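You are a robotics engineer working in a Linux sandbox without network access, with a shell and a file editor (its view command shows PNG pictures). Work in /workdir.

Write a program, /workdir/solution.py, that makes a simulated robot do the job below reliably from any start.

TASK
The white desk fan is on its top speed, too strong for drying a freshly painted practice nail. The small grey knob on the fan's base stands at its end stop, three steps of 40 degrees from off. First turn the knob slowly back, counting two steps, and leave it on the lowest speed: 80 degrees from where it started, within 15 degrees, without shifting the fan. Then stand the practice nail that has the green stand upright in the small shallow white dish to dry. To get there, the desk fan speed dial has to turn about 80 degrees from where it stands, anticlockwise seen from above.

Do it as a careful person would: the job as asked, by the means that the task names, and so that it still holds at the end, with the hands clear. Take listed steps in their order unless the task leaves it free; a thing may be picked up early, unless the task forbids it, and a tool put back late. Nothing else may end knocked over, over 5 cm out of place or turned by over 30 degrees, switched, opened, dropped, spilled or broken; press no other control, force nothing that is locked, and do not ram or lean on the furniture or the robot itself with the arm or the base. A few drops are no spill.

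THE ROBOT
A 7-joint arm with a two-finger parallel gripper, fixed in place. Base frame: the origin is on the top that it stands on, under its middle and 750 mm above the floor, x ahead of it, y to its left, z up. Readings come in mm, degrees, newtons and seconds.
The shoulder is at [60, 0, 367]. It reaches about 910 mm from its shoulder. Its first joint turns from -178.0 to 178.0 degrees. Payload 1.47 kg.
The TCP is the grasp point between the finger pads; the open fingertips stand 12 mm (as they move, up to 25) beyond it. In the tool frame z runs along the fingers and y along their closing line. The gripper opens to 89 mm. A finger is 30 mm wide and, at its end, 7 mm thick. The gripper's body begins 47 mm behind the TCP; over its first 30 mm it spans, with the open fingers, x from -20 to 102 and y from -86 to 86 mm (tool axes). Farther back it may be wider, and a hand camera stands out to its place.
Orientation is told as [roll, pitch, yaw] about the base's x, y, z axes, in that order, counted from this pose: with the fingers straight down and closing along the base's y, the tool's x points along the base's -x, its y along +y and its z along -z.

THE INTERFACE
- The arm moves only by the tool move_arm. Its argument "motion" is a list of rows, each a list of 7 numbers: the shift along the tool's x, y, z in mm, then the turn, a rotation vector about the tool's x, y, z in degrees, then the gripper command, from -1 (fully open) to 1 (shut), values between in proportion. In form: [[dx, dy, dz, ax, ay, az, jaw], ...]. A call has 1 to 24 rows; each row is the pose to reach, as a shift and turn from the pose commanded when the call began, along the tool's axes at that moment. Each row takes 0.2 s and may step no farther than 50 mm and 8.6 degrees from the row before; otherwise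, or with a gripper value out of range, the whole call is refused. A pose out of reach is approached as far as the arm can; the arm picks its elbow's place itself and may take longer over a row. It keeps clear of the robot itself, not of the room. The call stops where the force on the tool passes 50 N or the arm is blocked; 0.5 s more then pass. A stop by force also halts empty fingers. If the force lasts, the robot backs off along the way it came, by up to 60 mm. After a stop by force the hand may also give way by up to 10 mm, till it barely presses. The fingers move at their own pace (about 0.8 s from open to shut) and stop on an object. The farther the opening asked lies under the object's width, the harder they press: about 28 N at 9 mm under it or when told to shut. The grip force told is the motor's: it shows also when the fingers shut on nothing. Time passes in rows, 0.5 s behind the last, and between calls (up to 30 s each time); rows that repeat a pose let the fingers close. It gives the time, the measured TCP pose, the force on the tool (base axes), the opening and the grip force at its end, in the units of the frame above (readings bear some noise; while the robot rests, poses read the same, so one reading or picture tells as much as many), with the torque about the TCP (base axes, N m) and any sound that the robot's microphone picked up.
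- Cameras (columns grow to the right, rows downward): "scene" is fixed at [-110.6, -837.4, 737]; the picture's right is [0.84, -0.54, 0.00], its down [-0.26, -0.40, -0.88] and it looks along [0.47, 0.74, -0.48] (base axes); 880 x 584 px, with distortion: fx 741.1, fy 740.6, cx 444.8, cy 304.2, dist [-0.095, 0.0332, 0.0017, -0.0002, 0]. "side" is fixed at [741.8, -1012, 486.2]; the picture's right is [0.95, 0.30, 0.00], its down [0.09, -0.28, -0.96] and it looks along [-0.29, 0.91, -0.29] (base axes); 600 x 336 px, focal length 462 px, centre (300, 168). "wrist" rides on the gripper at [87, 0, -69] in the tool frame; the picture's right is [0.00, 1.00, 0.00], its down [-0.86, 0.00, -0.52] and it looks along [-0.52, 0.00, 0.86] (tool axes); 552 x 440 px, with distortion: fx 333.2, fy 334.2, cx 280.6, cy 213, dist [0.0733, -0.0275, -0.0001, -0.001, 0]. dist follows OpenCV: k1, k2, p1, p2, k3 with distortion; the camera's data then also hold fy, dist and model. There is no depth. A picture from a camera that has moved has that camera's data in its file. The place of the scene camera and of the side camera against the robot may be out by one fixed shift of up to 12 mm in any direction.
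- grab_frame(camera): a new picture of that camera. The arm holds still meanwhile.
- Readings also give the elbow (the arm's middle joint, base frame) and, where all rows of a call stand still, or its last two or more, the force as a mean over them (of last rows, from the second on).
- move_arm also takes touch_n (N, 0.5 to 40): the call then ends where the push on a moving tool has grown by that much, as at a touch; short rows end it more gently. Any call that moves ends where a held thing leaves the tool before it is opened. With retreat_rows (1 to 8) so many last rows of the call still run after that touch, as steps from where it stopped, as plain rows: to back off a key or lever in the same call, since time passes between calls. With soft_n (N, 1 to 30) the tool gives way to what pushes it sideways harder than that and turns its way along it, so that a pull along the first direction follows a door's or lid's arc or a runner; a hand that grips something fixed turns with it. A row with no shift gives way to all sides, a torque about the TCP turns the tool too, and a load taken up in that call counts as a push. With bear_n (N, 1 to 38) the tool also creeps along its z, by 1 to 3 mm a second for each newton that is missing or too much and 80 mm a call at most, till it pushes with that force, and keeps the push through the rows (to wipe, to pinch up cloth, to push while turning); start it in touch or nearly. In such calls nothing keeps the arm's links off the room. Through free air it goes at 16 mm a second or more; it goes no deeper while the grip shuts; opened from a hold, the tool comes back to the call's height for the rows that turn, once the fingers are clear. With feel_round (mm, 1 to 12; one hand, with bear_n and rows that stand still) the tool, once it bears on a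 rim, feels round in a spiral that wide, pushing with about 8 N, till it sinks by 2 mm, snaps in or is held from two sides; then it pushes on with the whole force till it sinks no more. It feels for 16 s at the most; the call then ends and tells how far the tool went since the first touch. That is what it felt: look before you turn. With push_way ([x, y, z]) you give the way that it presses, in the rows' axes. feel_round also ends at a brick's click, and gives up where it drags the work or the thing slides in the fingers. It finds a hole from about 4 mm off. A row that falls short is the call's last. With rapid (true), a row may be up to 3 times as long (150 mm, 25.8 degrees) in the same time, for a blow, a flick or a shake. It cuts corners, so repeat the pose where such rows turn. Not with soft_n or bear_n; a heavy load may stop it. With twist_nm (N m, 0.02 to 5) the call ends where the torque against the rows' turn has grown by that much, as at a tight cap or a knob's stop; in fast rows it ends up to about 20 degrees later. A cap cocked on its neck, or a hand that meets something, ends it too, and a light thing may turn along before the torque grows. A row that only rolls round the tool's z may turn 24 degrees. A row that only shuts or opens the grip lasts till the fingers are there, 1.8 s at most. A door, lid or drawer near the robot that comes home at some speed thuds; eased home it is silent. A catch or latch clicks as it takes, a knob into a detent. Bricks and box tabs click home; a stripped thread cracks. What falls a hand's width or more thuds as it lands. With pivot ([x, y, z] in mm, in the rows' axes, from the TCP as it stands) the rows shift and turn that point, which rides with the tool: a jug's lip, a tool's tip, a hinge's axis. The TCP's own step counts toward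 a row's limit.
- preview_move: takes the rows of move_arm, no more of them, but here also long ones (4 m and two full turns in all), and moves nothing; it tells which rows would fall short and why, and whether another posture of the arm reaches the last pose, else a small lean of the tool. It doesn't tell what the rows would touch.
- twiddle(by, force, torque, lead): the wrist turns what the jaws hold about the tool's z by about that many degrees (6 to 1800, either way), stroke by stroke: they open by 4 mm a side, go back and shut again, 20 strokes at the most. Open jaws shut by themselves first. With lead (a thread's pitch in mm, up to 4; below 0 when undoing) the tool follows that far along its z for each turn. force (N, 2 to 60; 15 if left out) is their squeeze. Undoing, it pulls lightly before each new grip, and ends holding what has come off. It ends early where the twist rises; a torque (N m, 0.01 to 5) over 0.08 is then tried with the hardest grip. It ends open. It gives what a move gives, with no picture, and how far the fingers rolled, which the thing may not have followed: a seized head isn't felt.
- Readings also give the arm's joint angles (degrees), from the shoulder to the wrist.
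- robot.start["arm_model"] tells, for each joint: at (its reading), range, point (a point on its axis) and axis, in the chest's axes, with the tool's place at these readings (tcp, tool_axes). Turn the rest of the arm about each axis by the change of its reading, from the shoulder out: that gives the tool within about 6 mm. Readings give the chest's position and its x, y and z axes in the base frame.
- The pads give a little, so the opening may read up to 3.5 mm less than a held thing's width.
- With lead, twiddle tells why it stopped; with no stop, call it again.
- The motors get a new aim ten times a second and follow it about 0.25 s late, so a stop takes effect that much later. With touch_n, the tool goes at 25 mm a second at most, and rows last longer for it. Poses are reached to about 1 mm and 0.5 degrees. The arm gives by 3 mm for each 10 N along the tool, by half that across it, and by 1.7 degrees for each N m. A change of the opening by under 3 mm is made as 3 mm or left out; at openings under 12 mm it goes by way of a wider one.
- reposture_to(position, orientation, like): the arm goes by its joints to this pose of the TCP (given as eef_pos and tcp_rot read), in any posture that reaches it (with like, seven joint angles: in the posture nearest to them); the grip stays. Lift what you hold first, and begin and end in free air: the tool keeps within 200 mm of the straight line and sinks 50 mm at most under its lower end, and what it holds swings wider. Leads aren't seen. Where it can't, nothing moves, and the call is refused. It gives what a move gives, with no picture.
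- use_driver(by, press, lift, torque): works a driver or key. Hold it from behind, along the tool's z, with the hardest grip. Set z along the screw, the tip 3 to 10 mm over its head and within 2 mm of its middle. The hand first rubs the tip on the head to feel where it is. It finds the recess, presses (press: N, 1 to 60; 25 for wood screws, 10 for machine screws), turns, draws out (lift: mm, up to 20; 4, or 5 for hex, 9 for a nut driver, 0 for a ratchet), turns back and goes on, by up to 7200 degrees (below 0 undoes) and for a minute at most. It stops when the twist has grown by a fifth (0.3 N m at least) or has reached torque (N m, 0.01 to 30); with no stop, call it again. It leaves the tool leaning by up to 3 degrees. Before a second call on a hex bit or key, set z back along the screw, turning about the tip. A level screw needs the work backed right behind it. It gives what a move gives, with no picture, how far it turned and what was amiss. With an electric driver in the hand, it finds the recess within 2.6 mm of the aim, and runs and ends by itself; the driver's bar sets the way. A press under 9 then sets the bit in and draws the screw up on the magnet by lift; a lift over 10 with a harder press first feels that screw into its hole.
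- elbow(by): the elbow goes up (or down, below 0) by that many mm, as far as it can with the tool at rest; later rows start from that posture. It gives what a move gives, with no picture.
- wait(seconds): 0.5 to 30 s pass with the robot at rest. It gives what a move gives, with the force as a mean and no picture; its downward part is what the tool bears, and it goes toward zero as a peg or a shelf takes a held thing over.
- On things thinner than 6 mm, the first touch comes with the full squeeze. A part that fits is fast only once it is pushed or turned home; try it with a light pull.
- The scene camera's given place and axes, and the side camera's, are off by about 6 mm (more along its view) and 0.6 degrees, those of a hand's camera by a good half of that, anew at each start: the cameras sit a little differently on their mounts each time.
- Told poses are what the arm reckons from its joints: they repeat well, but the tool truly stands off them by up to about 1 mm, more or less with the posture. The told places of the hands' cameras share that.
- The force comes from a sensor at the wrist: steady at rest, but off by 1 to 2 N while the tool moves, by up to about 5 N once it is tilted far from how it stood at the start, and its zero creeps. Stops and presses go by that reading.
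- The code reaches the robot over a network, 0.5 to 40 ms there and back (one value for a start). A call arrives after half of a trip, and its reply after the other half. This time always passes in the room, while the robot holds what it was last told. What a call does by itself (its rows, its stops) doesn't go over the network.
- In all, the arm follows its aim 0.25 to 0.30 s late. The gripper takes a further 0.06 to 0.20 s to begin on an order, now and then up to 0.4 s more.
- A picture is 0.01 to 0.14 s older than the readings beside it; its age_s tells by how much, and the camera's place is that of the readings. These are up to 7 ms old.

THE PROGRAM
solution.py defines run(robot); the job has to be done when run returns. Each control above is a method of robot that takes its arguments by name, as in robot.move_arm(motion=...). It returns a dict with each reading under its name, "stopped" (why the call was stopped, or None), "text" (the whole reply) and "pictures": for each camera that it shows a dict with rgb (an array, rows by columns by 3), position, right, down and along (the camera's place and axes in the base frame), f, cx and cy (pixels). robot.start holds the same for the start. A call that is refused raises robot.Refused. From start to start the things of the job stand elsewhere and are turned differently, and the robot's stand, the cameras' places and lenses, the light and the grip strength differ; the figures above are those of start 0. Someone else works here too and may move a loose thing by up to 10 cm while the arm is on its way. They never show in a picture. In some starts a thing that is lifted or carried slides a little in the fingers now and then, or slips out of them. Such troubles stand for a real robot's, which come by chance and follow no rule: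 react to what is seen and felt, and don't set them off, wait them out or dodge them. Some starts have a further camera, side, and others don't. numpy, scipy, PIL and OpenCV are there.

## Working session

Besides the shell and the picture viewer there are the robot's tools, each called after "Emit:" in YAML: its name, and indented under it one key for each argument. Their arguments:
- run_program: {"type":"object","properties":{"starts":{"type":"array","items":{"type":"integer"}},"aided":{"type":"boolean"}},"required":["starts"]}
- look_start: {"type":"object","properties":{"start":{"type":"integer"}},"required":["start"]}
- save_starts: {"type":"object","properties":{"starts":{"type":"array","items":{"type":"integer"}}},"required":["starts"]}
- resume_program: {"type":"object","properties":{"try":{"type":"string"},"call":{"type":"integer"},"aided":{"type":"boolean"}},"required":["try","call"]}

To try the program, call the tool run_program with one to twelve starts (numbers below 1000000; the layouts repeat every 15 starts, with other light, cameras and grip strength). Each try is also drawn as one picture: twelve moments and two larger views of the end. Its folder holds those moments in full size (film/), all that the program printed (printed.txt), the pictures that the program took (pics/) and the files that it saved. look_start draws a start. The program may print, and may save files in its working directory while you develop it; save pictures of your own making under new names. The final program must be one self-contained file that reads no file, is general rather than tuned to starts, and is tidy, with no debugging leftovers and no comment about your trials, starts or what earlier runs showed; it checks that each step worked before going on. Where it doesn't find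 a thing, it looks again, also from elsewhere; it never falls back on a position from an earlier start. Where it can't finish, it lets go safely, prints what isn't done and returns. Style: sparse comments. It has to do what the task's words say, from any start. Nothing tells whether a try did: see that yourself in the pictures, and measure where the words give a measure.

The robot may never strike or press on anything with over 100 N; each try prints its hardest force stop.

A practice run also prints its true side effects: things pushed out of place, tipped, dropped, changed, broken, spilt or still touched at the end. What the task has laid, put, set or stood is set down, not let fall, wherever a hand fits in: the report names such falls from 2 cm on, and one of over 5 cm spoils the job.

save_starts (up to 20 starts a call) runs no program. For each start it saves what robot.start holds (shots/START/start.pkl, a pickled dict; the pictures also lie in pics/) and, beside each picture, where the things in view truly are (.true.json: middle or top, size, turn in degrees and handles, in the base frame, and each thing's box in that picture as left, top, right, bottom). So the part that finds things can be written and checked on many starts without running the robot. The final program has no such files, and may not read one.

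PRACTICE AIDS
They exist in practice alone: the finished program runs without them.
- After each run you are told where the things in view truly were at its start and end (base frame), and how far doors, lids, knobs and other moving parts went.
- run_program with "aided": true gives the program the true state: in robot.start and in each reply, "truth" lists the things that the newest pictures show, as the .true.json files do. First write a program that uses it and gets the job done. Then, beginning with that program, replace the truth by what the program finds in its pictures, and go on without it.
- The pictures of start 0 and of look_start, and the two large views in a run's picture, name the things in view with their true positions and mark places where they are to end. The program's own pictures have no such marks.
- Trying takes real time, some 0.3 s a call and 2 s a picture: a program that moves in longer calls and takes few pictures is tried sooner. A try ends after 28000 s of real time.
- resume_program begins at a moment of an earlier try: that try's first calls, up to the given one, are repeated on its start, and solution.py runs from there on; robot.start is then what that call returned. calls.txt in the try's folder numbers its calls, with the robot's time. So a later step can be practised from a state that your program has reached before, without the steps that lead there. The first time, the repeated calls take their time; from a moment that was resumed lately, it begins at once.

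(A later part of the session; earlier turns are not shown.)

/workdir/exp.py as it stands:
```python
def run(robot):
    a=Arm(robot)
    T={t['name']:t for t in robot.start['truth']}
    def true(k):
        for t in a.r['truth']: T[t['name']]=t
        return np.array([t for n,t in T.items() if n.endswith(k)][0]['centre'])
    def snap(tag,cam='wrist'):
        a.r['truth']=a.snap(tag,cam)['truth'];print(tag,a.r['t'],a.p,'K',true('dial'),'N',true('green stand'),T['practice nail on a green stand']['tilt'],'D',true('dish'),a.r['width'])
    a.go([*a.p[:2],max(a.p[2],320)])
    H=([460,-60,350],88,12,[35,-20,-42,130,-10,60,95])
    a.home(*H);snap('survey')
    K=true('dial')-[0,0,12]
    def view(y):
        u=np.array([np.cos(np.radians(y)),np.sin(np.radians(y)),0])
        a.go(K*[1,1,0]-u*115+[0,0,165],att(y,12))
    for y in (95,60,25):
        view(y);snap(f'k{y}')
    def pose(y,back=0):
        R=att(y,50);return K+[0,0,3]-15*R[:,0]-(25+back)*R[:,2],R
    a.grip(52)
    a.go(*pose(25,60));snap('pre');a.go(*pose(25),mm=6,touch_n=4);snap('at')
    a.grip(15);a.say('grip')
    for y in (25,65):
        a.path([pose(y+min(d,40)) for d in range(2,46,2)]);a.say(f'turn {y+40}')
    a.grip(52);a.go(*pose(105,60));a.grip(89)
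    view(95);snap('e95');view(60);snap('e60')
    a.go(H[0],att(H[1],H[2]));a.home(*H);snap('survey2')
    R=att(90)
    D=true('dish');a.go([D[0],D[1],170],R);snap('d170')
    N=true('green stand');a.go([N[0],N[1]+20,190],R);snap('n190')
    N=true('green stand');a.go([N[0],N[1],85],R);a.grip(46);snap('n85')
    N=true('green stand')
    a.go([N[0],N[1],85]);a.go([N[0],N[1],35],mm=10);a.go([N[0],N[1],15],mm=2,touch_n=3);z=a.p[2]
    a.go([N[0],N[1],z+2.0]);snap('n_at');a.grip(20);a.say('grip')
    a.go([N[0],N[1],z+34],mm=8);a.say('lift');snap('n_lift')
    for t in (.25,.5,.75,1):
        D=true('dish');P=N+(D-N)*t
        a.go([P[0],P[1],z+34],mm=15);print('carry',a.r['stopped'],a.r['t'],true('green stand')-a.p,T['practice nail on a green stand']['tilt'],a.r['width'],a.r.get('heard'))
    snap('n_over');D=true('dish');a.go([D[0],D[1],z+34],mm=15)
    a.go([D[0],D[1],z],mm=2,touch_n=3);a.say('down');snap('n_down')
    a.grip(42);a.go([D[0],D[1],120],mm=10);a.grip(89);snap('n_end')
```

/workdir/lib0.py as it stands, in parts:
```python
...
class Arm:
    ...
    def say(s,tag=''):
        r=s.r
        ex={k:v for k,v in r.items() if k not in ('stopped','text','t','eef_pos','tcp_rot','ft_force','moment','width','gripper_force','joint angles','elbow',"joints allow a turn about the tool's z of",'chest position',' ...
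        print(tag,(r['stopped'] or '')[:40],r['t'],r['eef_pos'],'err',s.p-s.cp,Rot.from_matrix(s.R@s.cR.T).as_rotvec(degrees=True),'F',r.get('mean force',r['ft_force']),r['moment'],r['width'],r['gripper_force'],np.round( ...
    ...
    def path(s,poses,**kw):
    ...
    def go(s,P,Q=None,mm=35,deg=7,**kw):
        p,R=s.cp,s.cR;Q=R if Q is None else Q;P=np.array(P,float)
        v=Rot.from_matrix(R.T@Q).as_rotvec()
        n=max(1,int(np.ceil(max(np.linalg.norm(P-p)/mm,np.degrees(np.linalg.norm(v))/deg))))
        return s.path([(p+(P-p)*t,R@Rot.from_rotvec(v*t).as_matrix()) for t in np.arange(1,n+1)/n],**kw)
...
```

Emit:
run_program:
  starts: [1,3,14,8]
  aided: true

```text
start 1: the program ran to its end; ended at 72 s after 54 calls; force stops 0; side effects: none; picture: runs/004_start1/film.png
truly, at the start (base frame, mm): desk fan speed dial middle [585.0, 303.0, 48.0], turned to 120.0 degrees (shut 0.0, open 120.0); practice nail on a green stand middle [357.0, 201.0, 16.0], turned 138.0 degrees; trinket dish middle [315.0, 88.0, 12.0], turned 177.0 degrees; kettle lid middle [315.0, 436.0, 215.0], turned to -0.0 degrees (shut 0.0, open 82.0); pink gel pot lid middle [237.0, 273.0, 19.0], turned 2.0 degrees; blue gel pot lid middle [299.0, 265.0, 19.0], turned 14.0 degrees; pink gel pot middle [237.0, 273.0, 11.0], turned 2.0 degrees; blue gel pot middle [299.0, 265.0, 11.0], turned 14.0 degrees; kettle switch middle [367.0, 338.0, 38.0], turned to 0.0 degrees (shut 0.0, open 14.0); kettle middle [343.0, 435.0, 114.0], turned 0.0 degrees; red gel pot lid middle [175.0, 265.0, 19.0], turned -10.0 degrees; sixty second key middle [117.0, 395.0, 88.0], slid to -0.0 (shut 0.0, open 2.0); red gel pot middle [175.0, 265.0, 11.0], turned -10.0 degrees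; practice nail on a black stand middle [225.0, 182.0, 16.0], turned 90.0 degrees; practice nail on a white stand middle [170.0, 182.0, 16.0], turned 90.0 degrees; kettle base middle [312.0, 435.0, 12.0], turned 0.0 degrees
truly, at the end (base frame, mm): desk fan speed dial middle [585.0, 302.0, 48.0], turned to 39.9 degrees (shut 0.0, open 120.0); practice nail on a green stand middle [315.0, 88.0, 24.0], turned 133.0 degrees; trinket dish middle [315.0, 88.0, 12.0], turned 177.0 degrees; practice nail on a black stand middle [225.0, 182.0, 16.0], turned 90.0 degrees; blue gel pot lid middle [299.0, 265.0, 19.0], turned 14.0 degrees; practice nail on a white stand middle [170.0, 182.0, 16.0], turned 90.0 degrees; blue gel pot middle [299.0, 265.0, 11.0], turned 14.0 degrees; pink gel pot lid middle [237.0, 273.0, 19.0], turned 2.0 degrees; pink gel pot middle [237.0, 273.0, 11.0], turned 2.0 degrees; red gel pot lid middle [175.0, 265.0, 19.0], turned -10.0 degrees; red gel pot middle [175.0, 265.0, 11.0], turned -10.0 degrees; kettle switch middle [367.0, 338.0, 38.0], turned to 0.0 degrees (shut 0.0, open 14.0); manicure case middle [62.0, 206.0, 5.0], turned 93.0 degrees; kettle middle [343.0, 435.0, 114.0], turned 0.0 degrees; ear pick middle [50.0, 295.0, 1.0], turned -15.0 degrees; kettle lid middle [315.0, 436.0, 215.0], turned to -0.0 degrees (shut 0.0, open 82.0)
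truly, parts that move: desk fan speed dial turns from 0 (shut) to 120 (open) degrees: 120 at the start, 39.9 to 120 on the way, 39.9 at the end; kettle lid turns from 0 (shut) to 82 (open) degrees: -0 at the start, -0 to -0 on the way, -0 at the end; kettle switch turns from 0 (shut) to 14 (open) degrees: 0 at the start, 0 to 0 on the way, 0 at the end; sixty second key slides from 0 (shut) to 2 (open) mm: -0 at the start, -0 to -0 on the way, -0 at the end; desk fan vanes turns from 0 (shut) to 180 (open) degrees: 31819.6 at the start, 31819.6 to 140945 on the way, 140945 at the end; blue case clasp button slides from 0 (shut) to 2 (open) mm: -0 at the start, -0 to -0 on the way, -0 at the end; blue set large clipper elastic slides from 0 (shut) to 6 (open) mm: 2.4 at the start, 2.4 to 2.4 on the way, 2.4 at the end; blue set large nail clipper jaw turns from 0 (shut) to 2 (open) degrees: -0 at the start, -0 to -0 on the way, -0 at the end
[357. 201.  16.] 0 D [315.  88.  12.] 52.0
at 18.4 [576.3 298.3  66.7] K [585. 303.  48.] N [357. 201.  16.] 0 D [315.  88.  12.] 52.0
grip  19.5 [576.0, 298.8, 66.7] err [-0.38 -0.18  0.14] [0.28 0.02 0.11] F [-0.45, 2.97, 2.82] [-0.26, 0.32, -0.26] 31.2 23.9 [ 12  57  26 123  19 -51 152] {}
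turn 65  24.5 [580.5, 294.3, 66.7] err [-0.48 -0.08  0.14] [0.1  0.45 0.04] F [1.83, 0.61, 2.82] [-0.39, 0.41, -0.01] 31.2 24.0 [-26  67  42 118 -40 -16 144] {}
turn 105  29.4 [587.0, 293.5, 66.9] err [-0.46 -0.31  0.34] [ 0.11  0.36 -0.02] F [1.26, -0.77, 2.19] [-0.17, 0.07, 0.14] 31.2 23.7 [-38  94  71  92 -41  47 101] {'heard': 'click'}
e95 34.6 [594.5 188.1 165. ] K [585. 302.  48.] N [357. 201.  16.] 0 D [315.  88.  12.] 88.8
e60 36.6 [527.7 203.2 165.1] K [585. 302.  48.] N [357. 201.  16.] 0 D [315.  88.  12.] 88.8
survey2 43.4 [460.3 -60.2 349.9] K [585. 302.  48.] N [357. 201.  16.] 0 D [315.  88.  12.] 88.8
d170 45.5 [314.9  87.7 169.6] K [585. 302.  48.] N [357. 201.  16.] 0 D [315.  88.  12.] 88.8
n190 47.1 [356.6 221.9 190.1] K [585. 302.  48.] N [357. 201.  16.] 0 D [315.  88.  12.] 88.8
n85 49.8 [356.9 201.2  84.7] K [585. 302.  48.] N [417. 263.  16.] 0 D [315.  88.  12.] 46.0
n_at 55.4 [417.2 263.3  25.5] K [585. 302.  48.] N [417. 263.  16.] 0 D [315.  88.  12.] 46.0
grip  56.5 [417.2, 263.4, 25.4] err [0.2 0.4 0.2] [-0.  -0.   0.1] F [0.0, 0.06, -0.03] [-0.03, 0.03, 0.0] 31.6 23.7 [ 44  34  -6 132  12  15 117] {}
lift  57.9 [416.9, 262.7, 56.9] err [-0.1 -0.3 -0.3] [-0.  -0.   0.1] F [-0.1, 0.0, -0.2] [0.0, -0.02, -0.01] 31.6 23.8 [ 46  28  -8 133  11  19 118] {}
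n_lift 57.9 [416.9 262.7  56.9] K [585. 302.  48.] N [417. 263.  47.] 0 D [315.  88.  12.] 31.6
carry None 59.3 [ 0.6  0.5 -9.1] 0 31.6 None
carry None 60.6 [ 0.  -0.2 -9.6] 0 31.6 None
carry None 62.0 [ 0.1  0.3 -9.7] 0 31.6 None
carry None 63.3 [ 0.4  0.4 -9.3] 0 31.6 None
n_over 63.3 [314.6  87.6  57.3] K [585. 302.  48.] N [315.  88.  48.] 0 D [315.  88.  12.] 31.6
down stopped in row 14: the force on the tool 67.4 [315.1, 88.0, 33.5] err [0.1 0.  0. ] [-0.  -0.   0.1] F [0.2, -0.1, 0.9] [0.01, 0.01, 0.01] 31.6 23.5 [ 19  19   4 165  18  -4  96] {'stopped in row 14': "the force on the tool changed by as much as was asked; the commanded pose now lies on the row's line, as far along as the tool got"}
n_down 67.4 [315.1  88.   33.5] K [585. 302.  48.] N [315.  88.  24.] 0 D [315.  88.  12.] 31.6
n_end 72.1 [315.   88.  119.6] K [585. 302.  48.] N [315.  88.  24.] 0 D [315.  88.  12.] 88.8

start 3: the program ran to its end; ended at 74 s after 54 calls; force stops 0; side effects: none; picture: runs/004_start3/film.png
truly, at the start (base frame, mm): desk fan speed dial middle [585.0, 303.0, 48.0], turned to 120.0 degrees (shut 0.0, open 120.0); practice nail on a green stand middle [248.0, 112.0, 16.0], turned 8.0 degrees; trinket dish middle [515.0, -47.0, 12.0], turned 170.0 degrees
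truly, at the end (base frame, mm): desk fan speed dial middle [585.0, 303.0, 48.0], turned to 39.4 degrees (shut 0.0, open 120.0); practice nail on a green stand middle [515.0, -46.0, 24.0], turned 9.0 degrees; trinket dish middle [515.0, -47.0, 12.0], turned 170.0 degrees; practice nail on a black stand middle [225.0, 182.0, 16.0], turned 90.0 degrees; blue gel pot lid middle [299.0, 265.0, 19.0], turned 14.0 degrees; blue gel pot middle [299.0, 265.0, 11.0], turned 14.0 degrees; desk fan vanes middle [601.0, 324.0, 266.0], turned to 133517.6 degrees (shut 0.0, open 180.0); desk fan middle [621.0, 361.0, 201.0], turned -30.0 degrees; kettle switch middle [367.0, 338.0, 38.0], turned to 0.0 degrees (shut 0.0, open 14.0); practice nail on a white stand middle [170.0, 182.0, 16.0], turned 90.0 degrees; pink gel pot lid middle [237.0, 273.0, 19.0], turned 2.0 degrees; pink gel pot middle [237.0, 273.0, 11.0], turned 2.0 degrees
truly, parts that move: desk fan speed dial turns from 0 (shut) to 120 (open) degrees: 120 at the start, 39.4 to 120 on the way, 39.4 at the end; desk fan vanes turns from 0 (shut) to 180 (open) degrees: 41727.7 at the start, 41727.7 to 133518 on the way, 133518 at the end; kettle switch turns from 0 (shut) to 14 (open) degrees: 0 at the start, 0 to 0 on the way, 0 at the end; kettle lid turns from 0 (shut) to 82 (open) degrees: -0 at the start, -0 to -0 on the way, -0 at the end; sixty second key slides from 0 (shut) to 2 (open) mm: -0 at the start, -0 to -0 on the way, -0 at the end; blue case clasp button slides from 0 (shut) to 2 (open) mm: -0 at the start, -0 to -0 on the way, -0 at the end; blue set large clipper elastic slides from 0 (shut) to 6 (open) mm: 2.4 at the start, 2.4 to 2.4 on the way, 2.4 at the end; blue set large nail clipper lever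 turns from 0 (shut) to 174 (open) degrees: -0 at the start, -0 to -0 on the way, -0 at the end
8. 112.  16.] 0 D [515. -47.  12.] 52.0
at 16.2 [576.7 299.3  66.5] K [585. 303.  48.] N [248. 112.  16.] 0 D [515. -47.  12.] 52.0
grip  17.4 [576.4, 298.4, 66.8] err [ 0.02 -0.58  0.24] [ 0.25  0.23 -0.02] F [-1.28, -2.04, 1.88] [0.22, 0.06, 0.12] 31.2 27.4 [ 12  57  26 123  19 -51 152] {}
turn 65  22.4 [581.0, 293.1, 66.1] err [ 0.02 -1.28 -0.46] [0.11 0.23 0.11] F [0.42, -5.62, 1.75] [-0.03, 0.18, 0.06] 31.2 28.0 [-26  67  42 118 -40 -16 144] {}
turn 105  27.4 [587.8, 292.2, 66.2] err [ 0.34 -1.61 -0.36] [-0.32  0.05  0.05] F [1.91, -3.67, 0.42] [-0.22, 0.3, 0.12] 31.2 28.3 [-38  93  71  92 -42  47 101] {'heard': 'click'}
e95 32.8 [594.4 187.9 164.4] K [585. 303.  48.] N [248. 112.  16.] 0 D [515. -47.  12.] 88.9
e60 34.6 [527.4 202.5 164.7] K [585. 303.  48.] N [248. 112.  16.] 0 D [515. -47.  12.] 88.9
survey2 41.8 [460.  -60.3 349.8] K [585. 303.  48.] N [248. 112.  16.] 0 D [515. -47.  12.] 88.9
d170 43.7 [514.3 -47.1 169.7] K [585. 303.  48.] N [248. 112.  16.] 0 D [515. -47.  12.] 88.9
n190 46.5 [247.5 131.9 190.2] K [585. 303.  48.] N [248. 112.  16.] 0 D [515. -47.  12.] 88.9
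n85 49.3 [247.8 112.   84.8] K [585. 303.  48.] N [248. 112.  16.] 0 D [515. -47.  12.] 45.5
n_at 54.7 [248.2 112.1  25.8] K [585. 303.  48.] N [248. 112.  16.] 0 D [515. -47.  12.] 45.5
grip  55.9 [248.1, 112.1, 25.8] err [0.1 0.1 0. ] [ 0. -0. -0.] F [0.15, 0.14, -0.23] [-0.06, 0.04, 0.0] 31.7 27.7 [ 20  21  17 173  25 -15 102] {}
lift  57.3 [247.8, 112.0, 57.5] err [-0.2  0.  -0.3] [ 0.   0.  -0.1] F [0.3, 0.0, -0.5] [0.0, 0.04, 0.01] 31.7 28.3 [ 27   8  13 176  29  -4 101] {}
n_lift 57.3 [247.8 112.   57.5] K [585. 303.  48.] N [247. 112.  47.] 0 D [515. -47.  12.] 31.7
carry None 59.1 [ -1.6   0.  -10.7] 0 31.7 None
carry None 60.9 [-0.5  0.8 -9.9] 0 31.7 None
carry None 62.7 [ -1.3   0.3 -10.6] 0 31.7 None
carry None 64.5 [ -0.7   0.9 -10.8] 0 31.7 None
n_over 64.5 [515.7 -46.9  57.8] K [585. 303.  48.] N [515. -46.  47.] 0 D [515. -47.  12.] 31.7
down stopped in row 14: the force on the tool 68.7 [515.6, -46.9, 34.4] err [0.6 0.1 0. ] [ 0. -0. -0.] F [0.2, 0.3, -0.2] [-0.04, 0.01, 0.0] 31.7 28.0 [  6  34 -10 129  17  19  71] {'stopped in row 14': "the force on the tool changed by as much as was asked; the commanded pose now lies on the row's line, as far along as the tool got"}
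n_down 68.7 [515.6 -46.9  34.4] K [585. 303.  48.] N [515. -46.  24.] 0 D [515. -47.  12.] 31.7
n_end 73.9 [515.3 -46.4 120.2] K [585. 303.  48.] N [515. -46.  24.] 0 D [515. -47.  12.] 88.9

start 14: the program ran to its end; ended at 69 s after 54 calls; force stops 0; side effects: none; picture: runs/004_start14/film.png
truly, at the start (base frame, mm): desk fan speed dial middle [685.0, 303.0, 48.0], turned to 120.0 degrees (shut 0.0, open 120.0); practice nail on a green stand middle [461.0, 286.0, 16.0], turned 178.0 degrees; trinket dish middle [410.0, -2.0, 12.0], turned 22.0 degrees; practice nail on a black stand middle [325.0, 182.0, 16.0], turned 90.0 degrees; practice nail on a white stand middle [270.0, 182.0, 16.0], turned 90.0 degrees; blue gel pot lid middle [399.0, 265.0, 19.0], turned 14.0 degrees; blue gel pot middle [399.0, 265.0, 11.0], turned 14.0 degrees
truly, at the end (base frame, mm): desk fan speed dial middle [685.0, 303.0, 48.0], turned to 39.6 degrees (shut 0.0, open 120.0); practice nail on a green stand middle [410.0, -3.0, 24.0], turned 175.0 degrees; trinket dish middle [410.0, -2.0, 12.0], turned 22.0 degrees; practice nail on a black stand middle [325.0, 182.0, 16.0], turned 90.0 degrees; practice nail on a white stand middle [270.0, 182.0, 16.0], turned 90.0 degrees; blue gel pot lid middle [399.0, 265.0, 19.0], turned 14.0 degrees; blue gel pot middle [399.0, 265.0, 11.0], turned 14.0 degrees; pink gel pot lid middle [337.0, 273.0, 19.0], turned 2.0 degrees; pink gel pot middle [337.0, 273.0, 11.0], turned 2.0 degrees; red gel pot lid middle [275.0, 265.0, 19.0], turned -10.0 degrees; red gel pot middle [275.0, 265.0, 11.0], turned -10.0 degrees; blue set large clipper elastic middle [176.0, 192.0, 6.0], slid to 2.4 (shut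 0.0, open 6.0); large nail clipper middle [176.0, 190.0, 4.0], turned 93.0 degrees; blue set large nail clipper jaw middle [176.0, 196.0, 6.0], turned to -0.0 degrees (shut 0.0, open 2.0); blue set large nail clipper lever middle [176.0, 197.0, 7.0], turned to -0.0 degrees (shut 0.0, open 174.0); blue set spare elastic middle [162.0, 192.0, 3.0], slid to -0.0 (shut 0.0, open 6.0)
truly, parts that move: desk fan speed dial turns from 0 (shut) to 120 (open) degrees: 120 at the start, 39.3 to 120 on the way, 39.6 at the end; desk fan vanes turns from 0 (shut) to 180 (open) degrees: 57788.3 at the start, 57788.3 to 137580 on the way, 137580 at the end; kettle switch turns from 0 (shut) to 14 (open) degrees: 0 at the start, 0 to 0 on the way, 0 at the end; kettle lid turns from 0 (shut) to 82 (open) degrees: -0 at the start, -0 to -0 on the way, -0 at the end; blue case clasp button slides from 0 (shut) to 2 (open) mm: -0 at the start, -0 to -0 on the way, -0 at the end; blue set large clipper elastic slides from 0 (shut) to 6 (open) mm: 2.4 at the start, 2.4 to 2.4 on the way, 2.4 at the end; blue set large nail clipper jaw turns from 0 (shut) to 2 (open) degrees: -0 at the start, -0 to -0 on the way, -0 at the end; blue set large nail clipper lever turns from 0 (shut) to 174 (open) degrees: -0 at the start, -0 to -0 on the way, -0 at the end
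 16.] 0 D [410.  -2.  12.] 52.1
at 17.4 [675.9 298.9  66. ] K [685. 303.  48.] N [461. 286.  16.] 0 D [410.  -2.  12.] 52.1
grip  18.5 [676.2, 298.0, 66.2] err [-0.18 -0.98 -0.36] [ 0.19  0.2  -0.09] F [0.64, 1.22, -0.14] [-0.06, 0.13, -0.14] 31.4 24.7 [ 60  62 -36  92 151  19  62] {}
turn 65  23.5 [680.6, 292.9, 66.3] err [-0.38 -1.48 -0.26] [ 0.05  0.33 -0.32] F [2.69, -0.35, 0.79] [-0.27, 0.21, -0.19] 31.4 25.2 [ 46  62 -36  92 115  55  56] {}
turn 105  28.4 [687.4, 292.5, 66.1] err [-0.06 -1.31 -0.46] [-0.47  0.21  0.28] F [-0.87, -1.98, 2.42] [-0.42, -0.15, -0.03] 31.4 24.9 [ 27  81 -39  50  90  87  55] {'heard': 'click'}
e95 33.6 [694.3 187.2 164.7] K [685. 303.  48.] N [461. 286.  16.] 0 D [410.  -2.  12.] 88.8
e60 35.5 [627.3 203.4 165.2] K [685. 303.  48.] N [461. 286.  16.] 0 D [410.  -2.  12.] 88.8
survey2 40.4 [460.2 -60.2 350.4] K [685. 303.  48.] N [461. 286.  16.] 0 D [410.  -2.  12.] 88.8
d170 42.2 [409.8  -1.8 170.1] K [685. 303.  48.] N [461. 286.  16.] 0 D [410.  -2.  12.] 88.8
n190 44.6 [461.1 306.6 190. ] K [685. 303.  48.] N [461. 286.  16.] 0 D [410.  -2.  12.] 88.8
n85 47.1 [460.9 286.4  84.4] K [685. 303.  48.] N [446. 190.  16.] 0 D [410.  -2.  12.] 45.9
n_at 52.6 [446.1 190.   25.4] K [685. 303.  48.] N [446. 190.  16.] 0 D [410.  -2.  12.] 45.9
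grip  53.8 [446.1, 190.0, 25.4] err [0.1 0.  0. ] [ 0.2  0.1 -0.1] F [0.34, 0.03, -0.02] [0.0, 0.07, 0.01] 31.7 24.7 [ 39  33  -9 134  21  15 100] {}
lift  55.2 [445.8, 190.0, 56.9] err [-0.2  0.  -0.5] [ 0.2  0.2 -0.1] F [0.1, 0.0, -0.2] [0.0, 0.03, 0.0] 31.7 24.7 [ 42  27 -13 136  19  19 102] {}
n_lift 55.2 [445.8 190.   56.9] K [685. 303.  48.] N [446. 190.  47.] 0 D [410.  -2.  12.] 31.7
carry None 56.6 [ 0.2 -0.2 -9.7] 0 31.7 None
carry None 58.0 [ 0.6 -0.6 -9.2] 1 31.7 None
carry None 59.3 [ 0.3 -0.6 -9.3] 1 31.7 None
carry None 60.7 [ 0.4 -0.5 -9.5] 1 31.7 None
n_over 60.7 [409.6  -1.5  57.5] K [685. 303.  48.] N [410.  -2.  48.] 1 D [410.  -2.  12.] 31.7
down stopped in row 14: the force on the tool 64.7 [409.9, -2.0, 33.4] err [-0.1  0.   0. ] [-0.1 -0.1 -0.1] F [-0.1, -0.3, -0.3] [0.05, -0.01, 0.0] 31.7 25.2 [ 12  24  -7 150  26   6  70] {'stopped in row 14': "the force on the tool changed by as much as was asked; the commanded pose now lies on the row's line, as far along as the tool got"}
n_down 64.7 [409.9  -2.   33.4] K [685. 303.  48.] N [410.  -3.  24.] 1 D [410.  -2.  12.] 31.7
n_end 69.4 [409.3  -2.2 119.9] K [685. 303.  48.] N [410.  -3.  24.] 0 D [410.  -2.  12.] 88.8

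start 8: the program ran to its end; ended at 69 s after 54 calls; force stops 0; side effects: none; picture: runs/004_start8/film.png
truly, at the start (base frame, mm): desk fan speed dial middle [635.0, 303.0, 48.0], turned to 120.0 degrees (shut 0.0, open 120.0); practice nail on a green stand middle [376.0, 162.0, 16.0], turned -35.0 degrees; trinket dish middle [554.0, 114.0, 12.0], turned 76.0 degrees; desk fan vanes middle [651.0, 324.0, 266.0], turned to 26548.6 degrees (shut 0.0, open 180.0); practice nail on a black stand middle [275.0, 182.0, 16.0], turned 90.0 degrees
truly, at the end (base frame, mm): desk fan speed dial middle [635.0, 302.0, 48.0], turned to 39.8 degrees (shut 0.0, open 120.0); practice nail on a green stand middle [554.0, 114.0, 24.0], turned -28.0 degrees; trinket dish middle [554.0, 114.0, 12.0], turned 76.0 degrees; desk fan middle [671.0, 361.0, 201.0], turned -30.0 degrees; blue gel pot lid middle [349.0, 265.0, 19.0], turned 14.0 degrees; desk fan vanes middle [651.0, 324.0, 266.0], turned to 130503.1 degrees (shut 0.0, open 180.0); kettle switch middle [417.0, 338.0, 38.0], turned to 0.0 degrees (shut 0.0, open 14.0); blue gel pot middle [349.0, 265.0, 11.0], turned 14.0 degrees; practice nail on a black stand middle [275.0, 182.0, 16.0], turned 90.0 degrees; pink gel pot lid middle [287.0, 273.0, 19.0], turned 2.0 degrees; pink gel pot middle [287.0, 273.0, 11.0], turned 2.0 degrees; practice nail on a white stand middle [220.0, 182.0, 16.0], turned 90.0 degrees; kettle middle [393.0, 435.0, 114.0], turned 0.0 degrees; red gel pot lid middle [225.0, 265.0, 19.0], turned -10.0 degrees; red gel pot middle [225.0, 265.0, 11.0], turned -10.0 degrees; kettle lid middle [365.0, 436.0, 215.0], turned to -0.0 degrees (shut 0.0, open 82.0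)
truly, parts that move: desk fan speed dial turns from 0 (shut) to 120 (open) degrees: 120 at the start, 39.8 to 120 on the way, 39.8 at the end; desk fan vanes turns from 0 (shut) to 180 (open) degrees: 26548.6 at the start, 26548.6 to 130503 on the way, 130503 at the end; kettle switch turns from 0 (shut) to 14 (open) degrees: 0 at the start, 0 to 0 on the way, 0 at the end; kettle lid turns from 0 (shut) to 82 (open) degrees: -0 at the start, -0 to -0 on the way, -0 at the end; blue set large nail clipper lever turns from 0 (shut) to 174 (open) degrees: -0 at the start, -0 to -0 on the way, -0 at the end; blue set large clipper elastic slides from 0 (shut) to 6 (open) mm: 2.4 at the start, 2.4 to 2.4 on the way, 2.4 at the end; blue set large nail clipper jaw turns from 0 (shut) to 2 (open) degrees: -0 at the start, -0 to -0 on the way, -0 at the end
 16.] 0 D [554. 114.  12.] 52.1
at 15.7 [626.5 299.   66.6] K [635. 303.  48.] N [376. 162.  16.] 0 D [554. 114.  12.] 52.1
grip  16.9 [626.2, 299.1, 66.5] err [-0.18  0.12 -0.06] [0.29 0.14 0.08] F [-0.5, 0.06, 0.09] [0.12, -0.03, 0.01] 31.4 27.7 [ 68  58 -40 103 159  22  57] {}
turn 65  21.9 [630.4, 294.4, 66.3] err [-0.58  0.02 -0.26] [0.34 0.26 0.06] F [-0.21, 2.38, 0.8] [0.18, 0.08, -0.01] 31.4 27.8 [ 55  58 -41 104 121  58  52] {}
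turn 105  26.8 [636.7, 293.7, 66.6] err [-0.76 -0.11  0.04] [ 0.16  0.18 -0.25] F [0.03, 0.6, 0.95] [-0.07, -0.01, -0.04] 31.4 28.3 [ 38  72 -44  73  94  87  46] {'heard': 'click'}
e95 33.5 [644.9 187.8 165. ] K [635. 302.  48.] N [376. 162.  16.] 0 D [554. 114.  12.] 88.8
e60 35.3 [577.3 203.2 165.6] K [635. 302.  48.] N [376. 162.  16.] 0 D [554. 114.  12.] 88.8
survey2 40.0 [460.5 -60.1 350.3] K [635. 302.  48.] N [376. 162.  16.] 0 D [554. 114.  12.] 88.8
d170 42.2 [554.6 114.3 169.8] K [635. 302.  48.] N [376. 162.  16.] 0 D [554. 114.  12.] 88.8
n190 44.0 [375.8 182.5 189.8] K [635. 302.  48.] N [376. 162.  16.] 0 D [554. 114.  12.] 88.8
n85 46.5 [376.4 161.8  84.8] K [635. 302.  48.] N [376. 162.  16.] 0 D [554. 114.  12.] 45.9
n_at 51.8 [376.1 161.8  25.3] K [635. 302.  48.] N [376. 162.  16.] 0 D [554. 114.  12.] 45.9
grip  53.0 [376.0, 161.8, 25.3] err [ 0.  -0.2 -0.3] [ 0.   0.  -0.2] F [-0.21, 0.31, 0.17] [-0.05, -0.03, 0.0] 32.0 28.3 [ 44  27 -10 148  37   7  89] {}
lift  54.3 [375.5, 162.1, 57.2] err [-0.5  0.1 -0.4] [ 0.   0.  -0.1] F [-0.2, 0.1, 0.1] [-0.01, -0.04, 0.0] 32.0 27.9 [ 52  20 -18 150  31  12  94] {}
n_lift 54.3 [375.5 162.1  57.2] K [635. 302.  48.] N [376. 162.  48.] 0 D [554. 114.  12.] 32.0
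carry None 55.7 [  0.6   0.3 -10.2] 0 31.7 None
carry None 57.1 [ 0.4 -0.5 -9.7] 0 31.7 None
carry None 58.4 [-0.3 -0.4 -9. ] 0 31.7 None
carry None 59.8 [  0.5  -0.4 -11.4] 0 31.7 None
n_over 59.8 [553.5 113.4  57.4] K [635. 302.  48.] N [554. 113.  46.] 0 D [554. 114.  12.] 31.7
down stopped in row 13: the force on the tool 63.7 [554.4, 113.6, 35.5] err [ 0.4 -0.4  0. ] [ 0.   0.  -0.2] F [-0.2, 0.2, 0.7] [0.0, -0.04, 0.01] 31.7 28.3 [ 33  41 -19 117  28  27  83] {'stopped in row 13': "the force on the tool changed by as much as was asked; the commanded pose now lies on the row's line, as far along as the tool got"}
n_down 63.7 [554.4 113.6  35.5] K [635. 302.  48.] N [554. 113.  24.] 0 D [554. 114.  12.] 31.7
n_end 68.6 [553.6 113.9 119.9] K [635. 302.  48.] N [554. 114.  24.] 0 D [554. 114.  12.] 88.8
```

```bash
cd /workdir; python3 - <<'E'
s=open('exp.py').read()
s=s.replace("def run(robot):\n","_log=[]\ndef print(*a): _log.append(' '.join(map(str,a)));open('log.txt','w').write('\\n'.join(_log)+'\\n')\ndef run(robot):\n")
s=s.replace("for y in (95,60,25):","for y in (25,95,60):").replace("[35,-20,-42,130,-10,60,95]","[42,-23,-50,130,-8,66,93]")
s=s.replace("a.go(*pose(25,60));snap('pre')","a.go(*pose(60,90));a.say('tilt');a.path([pose(y,60+(y-25)*30/35) for y in range(55,20,-5)]);a.say('pre');snap('pre')")
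s=s.replace("for t in (.25,.5,.75,1):","for t in (.125,.25,.375,.5,.625,.75,.875,1):")
s=s.replace("snap('at')\n","\n").replace(";\n","\n")
open('exp.py','w').write(s)
E
cat lib0.py exp.py > solution.py
```

```text
(no output)
```

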